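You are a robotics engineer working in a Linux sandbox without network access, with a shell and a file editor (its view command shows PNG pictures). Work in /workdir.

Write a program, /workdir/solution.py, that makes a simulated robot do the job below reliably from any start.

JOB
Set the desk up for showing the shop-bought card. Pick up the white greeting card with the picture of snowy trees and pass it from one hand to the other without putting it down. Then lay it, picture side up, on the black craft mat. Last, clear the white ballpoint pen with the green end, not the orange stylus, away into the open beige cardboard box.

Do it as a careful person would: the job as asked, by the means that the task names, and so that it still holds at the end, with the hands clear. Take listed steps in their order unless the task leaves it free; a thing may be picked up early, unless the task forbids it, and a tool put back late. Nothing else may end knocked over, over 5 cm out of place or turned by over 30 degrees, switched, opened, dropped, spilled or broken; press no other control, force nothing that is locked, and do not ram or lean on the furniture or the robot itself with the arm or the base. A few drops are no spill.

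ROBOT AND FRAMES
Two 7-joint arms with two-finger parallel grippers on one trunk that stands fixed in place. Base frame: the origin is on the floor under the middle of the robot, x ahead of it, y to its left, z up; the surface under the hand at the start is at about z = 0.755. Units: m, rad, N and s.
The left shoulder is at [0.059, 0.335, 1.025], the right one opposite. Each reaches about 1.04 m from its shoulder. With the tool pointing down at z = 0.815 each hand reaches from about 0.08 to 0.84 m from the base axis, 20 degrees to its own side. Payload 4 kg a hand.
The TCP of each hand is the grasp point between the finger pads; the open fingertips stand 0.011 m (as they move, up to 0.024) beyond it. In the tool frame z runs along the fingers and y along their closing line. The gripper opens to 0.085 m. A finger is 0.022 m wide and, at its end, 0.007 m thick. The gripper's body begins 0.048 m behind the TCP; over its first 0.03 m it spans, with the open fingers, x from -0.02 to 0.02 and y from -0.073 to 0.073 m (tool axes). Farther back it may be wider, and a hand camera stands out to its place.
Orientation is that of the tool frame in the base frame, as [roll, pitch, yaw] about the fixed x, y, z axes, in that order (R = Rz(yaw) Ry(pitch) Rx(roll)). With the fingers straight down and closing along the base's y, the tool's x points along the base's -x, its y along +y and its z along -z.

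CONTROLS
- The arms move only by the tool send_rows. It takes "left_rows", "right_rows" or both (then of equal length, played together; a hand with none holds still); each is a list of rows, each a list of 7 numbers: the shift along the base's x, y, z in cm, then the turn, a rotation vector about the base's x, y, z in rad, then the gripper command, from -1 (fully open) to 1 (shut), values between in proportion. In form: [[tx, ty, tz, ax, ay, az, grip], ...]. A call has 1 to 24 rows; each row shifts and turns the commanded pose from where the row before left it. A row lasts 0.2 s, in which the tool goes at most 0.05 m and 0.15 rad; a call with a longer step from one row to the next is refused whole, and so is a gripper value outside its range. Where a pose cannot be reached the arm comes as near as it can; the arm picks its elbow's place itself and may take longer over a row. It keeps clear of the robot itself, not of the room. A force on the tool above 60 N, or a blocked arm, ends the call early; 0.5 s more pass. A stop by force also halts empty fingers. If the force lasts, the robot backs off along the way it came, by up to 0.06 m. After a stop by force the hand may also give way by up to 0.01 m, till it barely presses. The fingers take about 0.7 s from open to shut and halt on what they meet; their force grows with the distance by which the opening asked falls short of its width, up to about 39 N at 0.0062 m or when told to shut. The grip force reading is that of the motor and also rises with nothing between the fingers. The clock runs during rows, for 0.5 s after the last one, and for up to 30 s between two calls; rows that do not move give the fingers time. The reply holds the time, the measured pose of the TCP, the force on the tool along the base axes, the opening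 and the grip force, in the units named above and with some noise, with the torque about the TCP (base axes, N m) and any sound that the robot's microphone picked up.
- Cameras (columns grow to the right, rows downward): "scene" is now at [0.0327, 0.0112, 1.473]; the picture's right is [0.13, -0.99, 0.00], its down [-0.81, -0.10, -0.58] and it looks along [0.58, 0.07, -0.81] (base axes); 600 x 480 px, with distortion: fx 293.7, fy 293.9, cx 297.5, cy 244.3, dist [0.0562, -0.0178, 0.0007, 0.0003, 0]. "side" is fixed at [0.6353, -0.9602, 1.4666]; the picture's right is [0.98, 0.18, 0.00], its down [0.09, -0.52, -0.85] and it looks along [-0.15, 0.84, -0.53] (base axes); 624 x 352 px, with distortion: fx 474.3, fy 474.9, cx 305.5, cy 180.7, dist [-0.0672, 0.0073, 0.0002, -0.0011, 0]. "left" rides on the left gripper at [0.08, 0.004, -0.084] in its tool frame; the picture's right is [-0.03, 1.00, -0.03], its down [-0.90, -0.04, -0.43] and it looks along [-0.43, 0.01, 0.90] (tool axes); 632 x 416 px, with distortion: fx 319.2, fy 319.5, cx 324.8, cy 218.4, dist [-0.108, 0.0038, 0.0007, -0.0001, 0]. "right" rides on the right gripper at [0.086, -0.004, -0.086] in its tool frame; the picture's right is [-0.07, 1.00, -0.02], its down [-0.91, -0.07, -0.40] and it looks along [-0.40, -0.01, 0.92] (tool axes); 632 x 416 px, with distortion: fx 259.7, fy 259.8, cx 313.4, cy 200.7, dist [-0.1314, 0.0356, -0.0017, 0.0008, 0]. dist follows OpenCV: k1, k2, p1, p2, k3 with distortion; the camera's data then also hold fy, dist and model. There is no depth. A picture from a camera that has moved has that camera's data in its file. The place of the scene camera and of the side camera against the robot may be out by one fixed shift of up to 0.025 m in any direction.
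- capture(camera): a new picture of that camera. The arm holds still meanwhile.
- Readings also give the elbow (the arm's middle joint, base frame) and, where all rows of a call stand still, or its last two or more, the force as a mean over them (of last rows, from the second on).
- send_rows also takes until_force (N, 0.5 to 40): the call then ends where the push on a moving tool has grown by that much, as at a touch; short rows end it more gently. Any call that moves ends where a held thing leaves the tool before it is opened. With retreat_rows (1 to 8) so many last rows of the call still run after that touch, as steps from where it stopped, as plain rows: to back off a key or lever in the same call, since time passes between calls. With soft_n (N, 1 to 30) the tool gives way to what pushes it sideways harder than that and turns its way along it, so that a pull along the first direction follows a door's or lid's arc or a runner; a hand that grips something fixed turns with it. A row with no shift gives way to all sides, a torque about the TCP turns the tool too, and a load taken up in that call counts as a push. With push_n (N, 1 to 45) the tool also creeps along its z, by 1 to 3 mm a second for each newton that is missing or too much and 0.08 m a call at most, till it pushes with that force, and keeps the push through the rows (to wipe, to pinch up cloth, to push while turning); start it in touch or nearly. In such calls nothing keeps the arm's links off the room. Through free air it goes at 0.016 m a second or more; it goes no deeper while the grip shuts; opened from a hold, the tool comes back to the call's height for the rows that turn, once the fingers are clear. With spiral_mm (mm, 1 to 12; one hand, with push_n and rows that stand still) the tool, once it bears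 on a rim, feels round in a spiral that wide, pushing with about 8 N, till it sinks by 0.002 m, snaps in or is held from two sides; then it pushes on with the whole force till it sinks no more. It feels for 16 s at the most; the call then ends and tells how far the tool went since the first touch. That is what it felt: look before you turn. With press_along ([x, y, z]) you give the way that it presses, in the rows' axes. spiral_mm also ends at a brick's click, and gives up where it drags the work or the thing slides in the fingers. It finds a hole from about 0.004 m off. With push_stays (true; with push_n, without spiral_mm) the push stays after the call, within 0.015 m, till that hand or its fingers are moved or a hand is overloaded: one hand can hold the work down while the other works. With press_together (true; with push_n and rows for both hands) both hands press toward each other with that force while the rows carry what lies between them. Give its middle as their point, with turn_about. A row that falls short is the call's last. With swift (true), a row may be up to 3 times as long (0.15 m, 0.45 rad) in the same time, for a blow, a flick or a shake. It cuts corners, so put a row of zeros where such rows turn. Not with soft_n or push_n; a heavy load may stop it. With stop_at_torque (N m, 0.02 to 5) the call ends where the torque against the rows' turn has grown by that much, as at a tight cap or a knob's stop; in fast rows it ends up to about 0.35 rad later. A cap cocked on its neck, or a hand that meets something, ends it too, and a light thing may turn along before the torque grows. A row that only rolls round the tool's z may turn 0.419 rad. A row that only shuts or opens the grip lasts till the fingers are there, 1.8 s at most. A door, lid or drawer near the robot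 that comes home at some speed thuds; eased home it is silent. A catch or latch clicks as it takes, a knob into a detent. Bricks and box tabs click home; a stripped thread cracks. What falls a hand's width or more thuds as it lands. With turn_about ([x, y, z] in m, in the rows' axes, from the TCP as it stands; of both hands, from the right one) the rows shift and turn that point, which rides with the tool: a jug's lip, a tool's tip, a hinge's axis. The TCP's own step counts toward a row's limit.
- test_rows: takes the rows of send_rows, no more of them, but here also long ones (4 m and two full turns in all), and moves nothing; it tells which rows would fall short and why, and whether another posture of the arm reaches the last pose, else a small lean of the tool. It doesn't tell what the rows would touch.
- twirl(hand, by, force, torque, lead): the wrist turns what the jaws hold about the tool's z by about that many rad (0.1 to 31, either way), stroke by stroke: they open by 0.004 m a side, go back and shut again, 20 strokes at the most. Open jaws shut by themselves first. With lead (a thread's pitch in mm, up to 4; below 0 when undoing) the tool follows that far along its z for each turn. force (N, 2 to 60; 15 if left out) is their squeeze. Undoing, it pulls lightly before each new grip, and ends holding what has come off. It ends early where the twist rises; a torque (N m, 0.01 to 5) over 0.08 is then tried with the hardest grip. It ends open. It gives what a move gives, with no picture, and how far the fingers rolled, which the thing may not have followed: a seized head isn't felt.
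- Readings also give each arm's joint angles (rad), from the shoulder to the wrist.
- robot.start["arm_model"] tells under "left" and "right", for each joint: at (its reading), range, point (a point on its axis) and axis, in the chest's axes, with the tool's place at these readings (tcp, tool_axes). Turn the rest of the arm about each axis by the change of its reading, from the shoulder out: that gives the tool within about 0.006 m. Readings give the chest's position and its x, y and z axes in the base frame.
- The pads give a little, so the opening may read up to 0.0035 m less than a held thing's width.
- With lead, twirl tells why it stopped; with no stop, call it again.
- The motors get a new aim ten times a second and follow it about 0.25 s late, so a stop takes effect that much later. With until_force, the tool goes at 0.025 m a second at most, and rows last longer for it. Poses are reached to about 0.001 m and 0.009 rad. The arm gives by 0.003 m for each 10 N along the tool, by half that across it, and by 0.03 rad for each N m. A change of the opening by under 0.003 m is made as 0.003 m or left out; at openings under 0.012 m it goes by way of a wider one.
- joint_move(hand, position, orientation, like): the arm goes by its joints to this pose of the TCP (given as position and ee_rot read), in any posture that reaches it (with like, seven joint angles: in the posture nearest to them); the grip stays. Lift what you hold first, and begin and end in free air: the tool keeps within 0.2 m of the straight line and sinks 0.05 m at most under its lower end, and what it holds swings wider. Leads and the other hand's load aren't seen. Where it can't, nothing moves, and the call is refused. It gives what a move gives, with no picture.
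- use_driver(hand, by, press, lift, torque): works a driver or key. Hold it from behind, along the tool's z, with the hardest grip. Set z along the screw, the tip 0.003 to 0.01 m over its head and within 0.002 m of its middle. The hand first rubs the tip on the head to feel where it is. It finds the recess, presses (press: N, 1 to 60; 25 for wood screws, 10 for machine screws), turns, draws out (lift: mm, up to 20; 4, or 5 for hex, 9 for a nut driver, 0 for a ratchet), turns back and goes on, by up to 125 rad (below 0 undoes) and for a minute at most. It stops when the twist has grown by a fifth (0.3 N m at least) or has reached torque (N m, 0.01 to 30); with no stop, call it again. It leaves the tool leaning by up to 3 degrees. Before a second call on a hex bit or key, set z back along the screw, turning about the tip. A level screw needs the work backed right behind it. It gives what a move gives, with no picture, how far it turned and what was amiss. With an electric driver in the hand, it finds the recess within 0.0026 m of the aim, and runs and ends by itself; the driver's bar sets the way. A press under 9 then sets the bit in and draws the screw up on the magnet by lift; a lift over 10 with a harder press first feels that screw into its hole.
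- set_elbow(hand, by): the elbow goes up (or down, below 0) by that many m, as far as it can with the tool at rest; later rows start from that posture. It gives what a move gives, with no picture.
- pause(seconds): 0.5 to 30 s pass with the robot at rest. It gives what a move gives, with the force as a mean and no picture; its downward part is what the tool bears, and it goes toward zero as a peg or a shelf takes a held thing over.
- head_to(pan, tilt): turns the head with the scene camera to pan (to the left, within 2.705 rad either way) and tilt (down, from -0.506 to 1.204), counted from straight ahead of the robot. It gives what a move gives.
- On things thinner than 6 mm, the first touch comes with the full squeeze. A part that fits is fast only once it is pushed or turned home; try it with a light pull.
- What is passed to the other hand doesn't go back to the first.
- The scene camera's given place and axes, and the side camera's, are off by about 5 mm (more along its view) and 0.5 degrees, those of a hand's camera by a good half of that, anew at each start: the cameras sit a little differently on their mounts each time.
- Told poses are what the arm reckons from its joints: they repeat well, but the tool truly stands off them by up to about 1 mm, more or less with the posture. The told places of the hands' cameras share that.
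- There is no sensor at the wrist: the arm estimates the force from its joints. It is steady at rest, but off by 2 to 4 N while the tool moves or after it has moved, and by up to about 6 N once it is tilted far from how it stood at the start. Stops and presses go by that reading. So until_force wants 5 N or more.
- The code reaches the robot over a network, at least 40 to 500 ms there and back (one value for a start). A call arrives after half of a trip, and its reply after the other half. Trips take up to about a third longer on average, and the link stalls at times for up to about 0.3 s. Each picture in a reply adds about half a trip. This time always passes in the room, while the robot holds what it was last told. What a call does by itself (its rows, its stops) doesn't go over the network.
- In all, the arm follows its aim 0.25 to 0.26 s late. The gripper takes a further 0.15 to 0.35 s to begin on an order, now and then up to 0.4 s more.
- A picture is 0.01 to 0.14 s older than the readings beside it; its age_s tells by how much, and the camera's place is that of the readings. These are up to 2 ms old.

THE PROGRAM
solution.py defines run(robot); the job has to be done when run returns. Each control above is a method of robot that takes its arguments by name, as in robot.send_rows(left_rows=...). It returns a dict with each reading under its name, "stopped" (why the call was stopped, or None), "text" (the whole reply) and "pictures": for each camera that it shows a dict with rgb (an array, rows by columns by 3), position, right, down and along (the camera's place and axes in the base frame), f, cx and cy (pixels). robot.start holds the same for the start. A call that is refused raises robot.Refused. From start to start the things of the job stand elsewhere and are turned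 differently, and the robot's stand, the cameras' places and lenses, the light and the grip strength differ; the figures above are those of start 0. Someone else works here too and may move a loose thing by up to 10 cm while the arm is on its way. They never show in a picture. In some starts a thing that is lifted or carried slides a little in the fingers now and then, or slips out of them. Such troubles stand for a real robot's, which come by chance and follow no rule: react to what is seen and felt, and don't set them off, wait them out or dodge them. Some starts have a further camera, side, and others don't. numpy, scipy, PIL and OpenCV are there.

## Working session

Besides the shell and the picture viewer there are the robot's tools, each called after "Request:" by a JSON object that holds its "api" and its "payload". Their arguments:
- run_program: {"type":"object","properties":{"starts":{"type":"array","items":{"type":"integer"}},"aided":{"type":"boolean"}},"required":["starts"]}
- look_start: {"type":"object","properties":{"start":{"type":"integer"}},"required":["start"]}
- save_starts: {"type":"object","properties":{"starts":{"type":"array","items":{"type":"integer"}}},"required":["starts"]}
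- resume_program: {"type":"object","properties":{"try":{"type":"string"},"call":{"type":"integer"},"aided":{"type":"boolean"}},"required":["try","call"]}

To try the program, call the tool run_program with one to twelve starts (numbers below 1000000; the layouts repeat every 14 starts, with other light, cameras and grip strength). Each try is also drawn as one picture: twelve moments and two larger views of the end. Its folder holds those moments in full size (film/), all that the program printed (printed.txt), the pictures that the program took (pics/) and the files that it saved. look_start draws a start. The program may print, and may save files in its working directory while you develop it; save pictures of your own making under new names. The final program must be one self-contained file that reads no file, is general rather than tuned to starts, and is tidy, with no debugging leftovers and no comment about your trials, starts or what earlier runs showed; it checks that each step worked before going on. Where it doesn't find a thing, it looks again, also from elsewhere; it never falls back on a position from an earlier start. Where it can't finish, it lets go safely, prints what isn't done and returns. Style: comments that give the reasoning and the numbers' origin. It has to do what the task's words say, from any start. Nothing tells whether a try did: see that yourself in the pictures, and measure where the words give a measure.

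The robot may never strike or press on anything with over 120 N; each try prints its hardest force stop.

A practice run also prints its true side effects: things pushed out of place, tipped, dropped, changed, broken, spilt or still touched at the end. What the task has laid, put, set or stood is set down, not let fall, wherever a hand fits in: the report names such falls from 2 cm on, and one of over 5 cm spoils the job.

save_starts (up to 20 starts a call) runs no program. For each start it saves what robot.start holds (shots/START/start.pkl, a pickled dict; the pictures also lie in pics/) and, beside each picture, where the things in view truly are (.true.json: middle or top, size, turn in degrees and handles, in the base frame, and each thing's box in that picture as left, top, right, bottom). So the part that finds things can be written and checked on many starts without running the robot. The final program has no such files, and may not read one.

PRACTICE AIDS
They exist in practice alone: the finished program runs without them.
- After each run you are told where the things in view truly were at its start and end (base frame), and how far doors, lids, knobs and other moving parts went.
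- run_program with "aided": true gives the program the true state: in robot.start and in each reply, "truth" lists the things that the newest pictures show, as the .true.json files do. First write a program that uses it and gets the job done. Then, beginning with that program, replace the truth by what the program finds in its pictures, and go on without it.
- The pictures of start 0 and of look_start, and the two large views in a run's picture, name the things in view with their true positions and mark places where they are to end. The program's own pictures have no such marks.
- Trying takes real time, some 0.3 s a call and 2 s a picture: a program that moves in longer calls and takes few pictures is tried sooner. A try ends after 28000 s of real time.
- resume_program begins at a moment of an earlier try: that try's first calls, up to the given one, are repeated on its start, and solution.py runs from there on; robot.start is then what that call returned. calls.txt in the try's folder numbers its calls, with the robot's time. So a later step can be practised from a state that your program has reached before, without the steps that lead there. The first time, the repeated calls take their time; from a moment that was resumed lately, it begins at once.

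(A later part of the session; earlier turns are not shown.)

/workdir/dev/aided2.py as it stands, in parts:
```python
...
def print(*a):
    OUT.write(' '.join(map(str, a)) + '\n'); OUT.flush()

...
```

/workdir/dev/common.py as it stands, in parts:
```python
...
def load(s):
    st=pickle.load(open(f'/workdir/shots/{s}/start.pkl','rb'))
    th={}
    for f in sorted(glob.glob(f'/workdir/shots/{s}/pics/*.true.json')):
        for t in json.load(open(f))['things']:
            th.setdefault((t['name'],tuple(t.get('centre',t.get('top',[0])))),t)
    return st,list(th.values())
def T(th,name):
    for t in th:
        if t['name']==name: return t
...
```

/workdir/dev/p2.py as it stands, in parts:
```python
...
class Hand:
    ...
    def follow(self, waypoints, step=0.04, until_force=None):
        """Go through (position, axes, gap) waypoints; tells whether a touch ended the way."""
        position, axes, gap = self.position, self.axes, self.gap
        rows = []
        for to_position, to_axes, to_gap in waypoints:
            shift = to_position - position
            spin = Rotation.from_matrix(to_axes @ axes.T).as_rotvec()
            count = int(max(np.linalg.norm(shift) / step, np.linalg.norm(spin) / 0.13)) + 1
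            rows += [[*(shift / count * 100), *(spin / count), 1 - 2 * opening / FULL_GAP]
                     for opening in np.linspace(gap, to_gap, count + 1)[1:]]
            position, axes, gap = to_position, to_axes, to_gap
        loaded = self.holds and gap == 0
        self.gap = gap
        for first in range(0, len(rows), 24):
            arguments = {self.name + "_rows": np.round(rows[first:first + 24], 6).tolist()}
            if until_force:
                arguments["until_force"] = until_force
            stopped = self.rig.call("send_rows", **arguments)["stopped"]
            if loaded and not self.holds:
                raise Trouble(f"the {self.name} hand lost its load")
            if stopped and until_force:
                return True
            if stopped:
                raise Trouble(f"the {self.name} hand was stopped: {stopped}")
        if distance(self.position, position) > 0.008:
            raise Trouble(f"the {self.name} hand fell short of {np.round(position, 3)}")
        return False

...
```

View /workdir/runs/005_start2001/film.png

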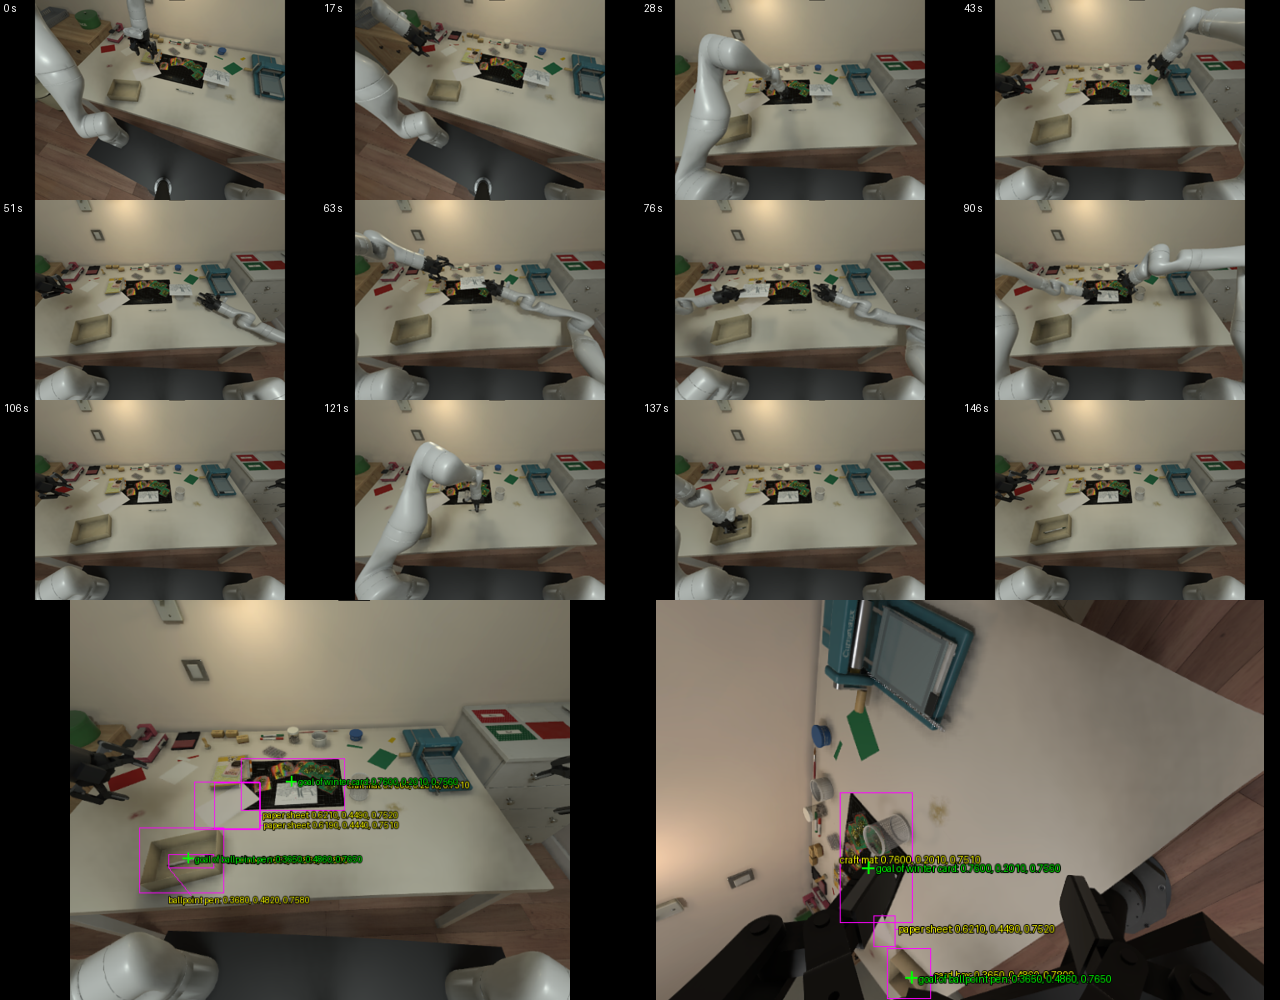

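```bash
cd /workdir/runs; cut -c1-220 005_start2001/out.txt | sed 's/, /,/g; s/send_rows/sr/' ; ls 005_start2001 005_start2001/film
```

```text
. 1 8.4 park/withdraw joint_move right [0.4498,-0.5296,1.0499] w 0.0852 0.0852 F [-2.9,0.9,-1.5] q [-0.641,0.206,0.23,1.758,-0.621,1.161,0.061] ez 1.436
. 2 17.2 park/withdraw joint_move left [0.45,0.5299,1.0506] w 0.0852 0.0852 F [1.0,0.8,-0.3] q [-0.702,0.202,0.154,1.756,-0.602,1.147,0.049] ez 1.4371
. 3 18.5 search/survey head_to right [0.4498,-0.5296,1.05] w 0.0852 0.0852 F [-3.2,1.2,-1.9] q [-0.641,0.206,0.23,1.758,-0.621,1.161,0.061] ez 1.436
. 5 22.2 survey/do sr left [0.6831,0.1846,0.8123] w 0.0 0.0852 F [0.9,1.1,0.7] q [0.284,0.806,0.141,1.515,-0.328,0.499,-1.162] ez 1.316
. 6 27.6 survey/do sr left [0.6832,0.1843,0.7761] w 0.0 0.0852 F [0.6,0.0,0.0] q [0.269,0.866,0.115,1.529,-0.344,0.422,-1.14] ez 1.297
. 7 29.0 survey/do sr left [0.6835,0.1844,0.776] w 0.0 0.0852 F [-0.1,0.4,1.3] q [0.269,0.867,0.115,1.529,-0.346,0.422,-1.14] ez 1.2961
! 7 survey/do stopped in row 4 (left hand): the force on the tool changed by as much as was asked; the commanded pose now lies on the row's line,as far along as the tool got
top 0.7525
. 8 31.5 rise_to/withdraw sr left [0.6828,0.1849,0.9398] w 0.0 0.0852 F [0.7,0.9,0.4] q [0.332,0.637,0.227,1.381,-0.274,0.806,-1.236] ez 1.3619
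. 9 36.0 park/withdraw joint_move left [0.4502,0.5301,1.0503] w 0.0 0.0852 F [2.1,0.9,-0.1] q [-0.646,0.204,0.225,1.759,-0.621,1.155,0.063] ez 1.437
. 10 37.1 search/pick_card head_to right [0.4499,-0.5299,1.05] w 0.0 0.0852 F [-2.4,0.5,-1.5] q [-0.641,0.206,0.232,1.758,-0.621,1.162,0.061] ez 1.436
. 12 43.4 look_at/measure_card sr right [0.6389,-0.158,1.0446] w 0.0 0.0852 F [-3.1,0.6,-1.4] q [0.182,0.489,0.007,1.29,-0.25,1.059,-0.876] ez 1.396
. 14 47.4 look_at/measure_card sr right [0.5873,-0.2346,0.9372] w 0.0 0.0852 F [-4.1,-0.7,-2.8] q [-1.075,1.168,-1.358,2.157,-0.771,-0.215,0.452] ez 1.1949
card [ 0.7039 -0.1053  0.8414] camerr [-0.     -0.0025 -0.002 ] 0.0003
. 16 50.5 pick_card/do sr right [0.6236,-0.2505,0.8438] w 0.0 0.04 F [-5.0,-1.2,-5.1] q [-1.182,1.911,-1.29,1.834,-0.328,0.241,0.75] ez 0.8901
shift 0.0
. 18 53.3 pick_card/do sr right [0.6717,-0.1866,0.8429] w 0.0 0.04 F [-4.2,-0.1,-3.6] q [-0.984,1.988,-1.401,1.754,-0.328,0.117,0.77] ez 0.86
. 19 54.9 grip/pick_card sr right [0.6717,-0.1864,0.8428] w 0.0 0.0008 F [-4.4,-0.2,-4.0] q [-0.984,1.988,-1.401,1.754,-0.328,0.117,0.77] ez 0.86
. 20 57.6 pick_card/do sr right [0.6716,-0.1873,0.9392] w 0.0 0.0008 F [-4.6,1.0,-6.1] q [-0.969,1.796,-1.492,1.857,-0.414,0.012,0.651] ez 0.937
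. 21 59.8 pass_card/do sr right [0.6505,0.024,0.9385] w 0.0 0.0008 F [-5.0,0.2,-6.0] q [-0.52,1.944,-1.662,1.815,-0.337,-0.258,0.695] ez 0.8769
. 22 63.0 look_at/pass_card sr left [0.6057,0.2414,1.0617] w 0.0852 0.0008 F [1.4,0.2,0.5] q [-0.339,0.414,-0.099,1.658,-0.965,1.045,0.237] ez 1.41
held shift [-0.0071  0.0015 -0.    ] -0.162 0.9029
. 24 66.5 pass_card/do sr left [0.6099,0.2421,0.9387] w 0.04 0.0008 F [1.4,2.1,0.3] q [-0.831,1.152,-0.604,1.871,-1.422,1.04,1.321] ez 1.1989
. 25 68.8 pass_card/do sr left [0.641,0.1929,0.939] w 0.04 0.0008 F [1.5,1.4,0.3] q [-0.719,1.178,-0.646,1.819,-1.518,0.979,1.354] ez 1.189
. 26 70.2 grip/pass_card sr left [0.6417,0.1932,0.9392] w 0.0008 0.0008 F [1.1,1.8,0.9] q [-0.717,1.178,-0.646,1.817,-1.517,0.979,1.351] ez 1.189
. 27 71.4 grip/pass_card sr right [0.6502,0.0238,0.9387] w 0.0008 0.04 F [-3.6,0.7,-5.2] q [-0.52,1.941,-1.66,1.817,-0.335,-0.258,0.693] ez 0.879
. 28 73.3 pass_card/do sr right [0.6049,-0.0542,0.9388] w 0.0008 0.04 F [-4.6,0.6,-3.7] q [-0.761,1.922,-1.569,1.998,-0.346,-0.216,0.677] ez 0.8859
. 29 76.5 lay_card/do sr left [0.556,0.4357,0.941] w 0.0008 0.04 F [1.8,1.6,-0.2] q [-1.061,1.159,-0.422,1.52,-1.002,1.471,0.958] ez 1.195
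. 30 78.9 look_at/lay_card sr right [0.5545,0.0309,1.0127] w 0.0008 0.0852 F [-3.2,0.1,-1.8] q [-0.225,0.96,-1.583,1.703,-1.709,-1.007,0.744] ez 1.271
spot [0.7001 0.1743 0.7525] [1.0,1.0,0.999,0.988]
. 32 82.2 lay_card/do sr left [0.6867,0.2457,0.8369] w 0.0008 0.0852 F [2.9,1.2,-0.7] q [-0.611,1.161,-0.466,1.539,-1.199,0.867,1.091] ez 1.1948
held shift [ 0.0075 -0.0013 -0.0008] 0.3252 0.8801
. 34 84.6 lay_card/do sr left [0.6775,0.2472,0.8199] w 0.0008 0.0852 F [1.5,2.0,0.9] q [-0.621,1.187,-0.464,1.557,-1.201,0.857,1.127] ez 1.185
. 35 86.9 lay_card/do sr left [0.679,0.2405,0.8342] w 0.0352 0.0852 F [1.7,1.0,-1.1] q [-0.595,1.127,-0.457,1.576,-1.197,0.826,1.094] ez 1.208
. 36 89.7 lay_card/do sr left [0.6772,0.2523,0.7911] w 0.0352 0.0852 F [1.3,1.2,1.3] q [-0.49,1.047,-0.37,1.613,-1.154,0.635,1.079] ez 1.237
. 37 92.3 lay_card/do sr left [0.674,0.2826,0.7911] w 0.0352 0.0852 F [1.3,1.8,0.6] q [-0.531,1.047,-0.342,1.592,-1.108,0.691,1.063] ez 1.2369
. 38 93.6 lay_card/do sr left [0.6494,0.3234,0.928] w 0.0352 0.0852 F [0.7,1.2,-1.3] q [-0.583,0.757,-0.274,1.604,-0.969,0.916,0.798] ez 1.332
laid [-0.0011 -0.0087  0.0014]
. 40 101.6 park/withdraw joint_move right [0.4505,-0.5301,1.0502] w 0.0352 0.0852 F [-1.4,1.8,-2.0] q [-0.658,0.204,0.208,1.758,-0.614,1.154,0.061] ez 1.4371
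. 41 102.4 rise_to/withdraw sr left [0.6492,0.3227,0.9396] w 0.0352 0.0852 F [1.5,1.6,0.3] q [-0.581,0.738,-0.271,1.595,-0.96,0.934,0.773] ez 1.337
. 42 105.2 park/withdraw joint_move left [0.4498,0.5306,1.0501] w 0.0352 0.0852 F [0.5,1.4,-0.1] q [-0.696,0.204,0.168,1.758,-0.611,1.15,0.058] ez 1.4369
. 43 106.3 search/do head_to right [0.4507,-0.53,1.0502] w 0.0352 0.0852 F [-1.3,1.4,-2.1] q [-0.658,0.204,0.208,1.758,-0.614,1.154,0.061] ez 1.4371
. 45 107.9 search/pick_pen head_to right [0.4507,-0.53,1.0502] w 0.0352 0.0852 F [-1.3,1.4,-2.1] q [-0.658,0.204,0.208,1.758,-0.614,1.154,0.061] ez 1.4371
. 47 113.1 pick_pen/do sr left [0.5462,0.0822,0.8935] w 0.0852 0.0852 F [1.4,2.4,0.7] q [0.679,0.71,0.374,1.365,-0.26,1.126,-1.941] ez 1.342
pen [0.55   0.0793 0.7541] [0.23,0.88]
. 49 114.5 pick_pen/do sr left [0.55,0.0796,0.8545] w 0.0852 0.0852 F [0.6,1.7,-0.1] q [0.668,0.757,0.356,1.412,-0.288,1.019,-1.916] ez 1.3291
pen [0.5507 0.0792 0.7541] [0.82,0.83]
. 51 116.6 pick_pen/do sr left [0.5506,0.0796,0.8442] w 0.0283 0.0852 F [0.8,1.2,0.4] q [0.661,0.775,0.349,1.412,-0.291,1.005,-1.902] ez 1.3241
. 52 120.8 pick_pen/do sr left [0.5506,0.0797,0.7756] w 0.0283 0.0852 F [0.7,0.9,1.0] q [0.648,0.878,0.319,1.459,-0.332,0.859,-1.873] ez 1.292
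. 53 122.2 grip/pick_pen sr left [0.5501,0.0795,0.7757] w 0.0092 0.0852 F [1.1,0.6,1.3] q [0.654,0.876,0.325,1.464,-0.326,0.853,-1.88] ez 1.293
. 54 124.0 rise_to/pick_pen sr left [0.5505,0.0799,0.8797] w 0.0092 0.0852 F [0.9,1.1,0.3] q [0.679,0.73,0.374,1.375,-0.274,1.086,-1.92] ez 1.337
. 55 129.3 look_at/put_pen sr left [0.3178,0.5003,0.9603] w 0.0092 0.0852 F [1.0,1.2,0.1] q [-0.517,0.108,0.068,2.046,0.002,0.986,1.829] ez 1.4431
box [0.3667 0.4866 0.8095] 0.608
. 57 131.3 put_pen/do sr left [0.3666,0.4866,0.8491] w 0.0092 0.0852 F [0.9,1.1,1.4] q [-0.454,0.389,0.033,2.129,-0.03,0.621,1.742] ez 1.4139
. 58 135.5 put_pen/do sr left [0.3673,0.4864,0.7797] w 0.0092 0.0852 F [1.1,0.8,1.3] q [-0.468,0.565,0.014,2.189,-0.03,0.389,1.749] ez 1.3799
. 59 136.7 grip/put_pen sr left [0.3671,0.4864,0.7787] w 0.024 0.0852 F [0.7,0.9,0.4] q [-0.468,0.567,0.014,2.189,-0.03,0.386,1.749] ez 1.3799
. 60 138.4 rise_to/put_pen sr left [0.3669,0.4871,0.8802] w 0.024 0.0852 F [0.6,1.6,-0.1] q [-0.473,0.325,0.009,2.086,-0.01,0.73,1.73] ez 1.424
. 61 140.1 look_at/put_pen sr left [0.3575,0.5147,0.9592] w 0.0852 0.0852 F [1.9,0.9,0.1] q [-0.534,0.201,0.028,1.934,-0.003,1.005,1.806] ez 1.4371
pen in Place(centre=array([0.36661343,0.48736665,0.75806004]),axes=array([[ 0.33291831, 0.94295567, 0.        ],
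       [-0.94295567, 0.33291831, 0.        ],
       [ 0.        , 0.        , 1.        ]])) [0.0,0.86]
. 63 146.3 park/withdraw joint_move left [0.4501,0.5303,1.0497] w 0.0852 0.0852 F [1.0,1.0,-0.4] q [-0.661,0.204,0.202,1.756,-0.611,1.154,0.052] ez 1.4361
005_start2001:
calls.txt
film
film.png
log.pkl
out.txt
pics
printed.txt
solution.py

005_start2001/film:
00_0s.png
01_17s.png
02_28s.png
03_43s.png
04_51s.png
05_63s.png
06_76s.png
07_90s.png
08_106s.png
09_121s.png
10_137s.png
11_146s.png
```

```bash
cd /workdir/dev; cp p2.py p2_v1.py; python3 - <<'E'
from common import *
st,_=load(0)
print([j['range'] for j in (st['arm_model']['left']['joints'] if 'joints' in st['arm_model']['left'] else [])], list(st['arm_model']['left'].keys()))
for s in range(20):
    st,th=load(s); p=T(th,'ballpoint pen'); b=T(th,'card box'); c=T(th,'winter card') or T(th,'cover of the winter card'); m=T(th,'craft mat')
    d=lambda t,y: round(float(np.hypot(t['centre'][0]-.059,t['centre'][1]-y)),2) if t else None
    print(s,'pen',p and (p['centre'][:2],p['yaw']),d(p,.335),d(p,-.335),'box',b and (b['centre'][:2],b['yaw']),d(b,.335),d(b,-.335),'card',c and c['centre'][:2],'f',[round(st['pictures'][k]['f']) for k in ('left','right','scene')],st['pictures']['left']['rgb'].shape[:2])
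E
```

```text
[] ['at', 'range', 'point', 'axis', 'slides', 'tcp', 'tool_axes']
0 pen ([0.602, -0.053], -4.0) 0.67 0.61 box ([0.444, 0.139], 38.0) 0.43 0.61 card [0.701, -0.258] f [319, 260, 294] (416, 632)
1 pen ([0.536, 0.052], 1.0) 0.55 0.61 box ([0.34, 0.109], 91.0) 0.36 0.53 card [0.66, -0.168] f [257, 294, 241] (416, 632)
2 pen ([0.583, 0.005], -3.0) 0.62 0.62 box ([0.44, 0.26], 86.0) 0.39 0.71 card None f [243, 277, 299] (416, 632)
3 pen ([0.543, -0.052], -2.0) 0.62 0.56 box ([0.383, 0.373], -68.0) 0.33 0.78 card [0.658, -0.266] f [265, 255, 249] (416, 632)
4 pen ([0.606, 0.078], 7.0) 0.6 0.69 box ([0.415, 0.248], -172.0) 0.37 0.68 card [0.758, -0.113] f [274, 272, 248] (416, 632)
5 pen ([0.546, -0.058], -3.0) 0.63 0.56 box ([0.378, 0.153], 53.0) 0.37 0.58 card [0.664, -0.265] f [238, 263, 279] (416, 632)
6 pen ([0.535, -0.099], -6.0) 0.64 0.53 box ([0.464, 0.362], -178.0) 0.41 0.81 card None f [224, 334, 263] (416, 632)
7 pen ([0.576, -0.056], -4.0) 0.65 0.59 box ([0.447, 0.134], -168.0) 0.44 0.61 card [0.676, -0.275] f [236, 220, 250] (416, 632)
8 pen ([0.621, 0.01], -1.0) 0.65 0.66 box ([0.475, 0.352], -148.0) 0.42 0.8 card None f [241, 246, 301] (416, 632)
9 pen ([0.618, 0.114], 7.0) 0.6 0.72 box ([0.422, 0.178], -7.0) 0.4 0.63 card [0.766, -0.074] f [239, 254, 268] (416, 632)
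10 pen ([0.542, -0.005], 0.0) 0.59 0.58 box ([0.361, -0.006], -94.0) 0.46 0.45 card [0.668, -0.218] f [250, 250, 294] (416, 632)
11 pen ([0.609, -0.023], 2.0) 0.66 0.63 box ([0.453, 0.357], -30.0) 0.39 0.8 card None f [252, 247, 276] (416, 632)
12 pen ([0.587, -0.003], 1.0) 0.63 0.62 box ([0.434, 0.066], 152.0) 0.46 0.55 card [0.702, -0.197] f [243, 268, 229] (416, 632)
13 pen ([0.551, 0.084], 5.0) 0.55 0.65 box ([0.365, 0.486], -162.0) 0.34 0.88 card [0.699, -0.101] f [305, 263, 230] (416, 632)
14 pen ([0.602, -0.053], -4.0) 0.67 0.61 box ([0.444, 0.139], 38.0) 0.43 0.61 card [0.701, -0.258] f [270, 280, 213] (416, 632)
15 pen ([0.536, 0.052], 1.0) 0.55 0.61 box ([0.34, 0.109], 91.0) 0.36 0.53 card [0.66, -0.168] f [273, 269, 247] (416, 632)
16 pen ([0.583, 0.005], -3.0) 0.62 0.62 box ([0.44, 0.26], 86.0) 0.39 0.71 card [0.704, -0.205] f [234, 256, 259] (416, 632)
17 pen ([0.543, -0.052], -2.0) 0.62 0.56 box ([0.383, 0.373], -68.0) 0.33 0.78 card None f [272, 239, 264] (416, 632)
18 pen ([0.606, 0.078], 7.0) 0.6 0.69 box ([0.415, 0.248], -172.0) 0.37 0.68 card None f [252, 234, 295] (416, 632)
19 pen ([0.545, -0.059], -3.0) 0.63 0.56 box ([0.378, 0.153], 53.0) 0.37 0.58 card [0.664, -0.265] f [263, 300, 233] (416, 632)
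```

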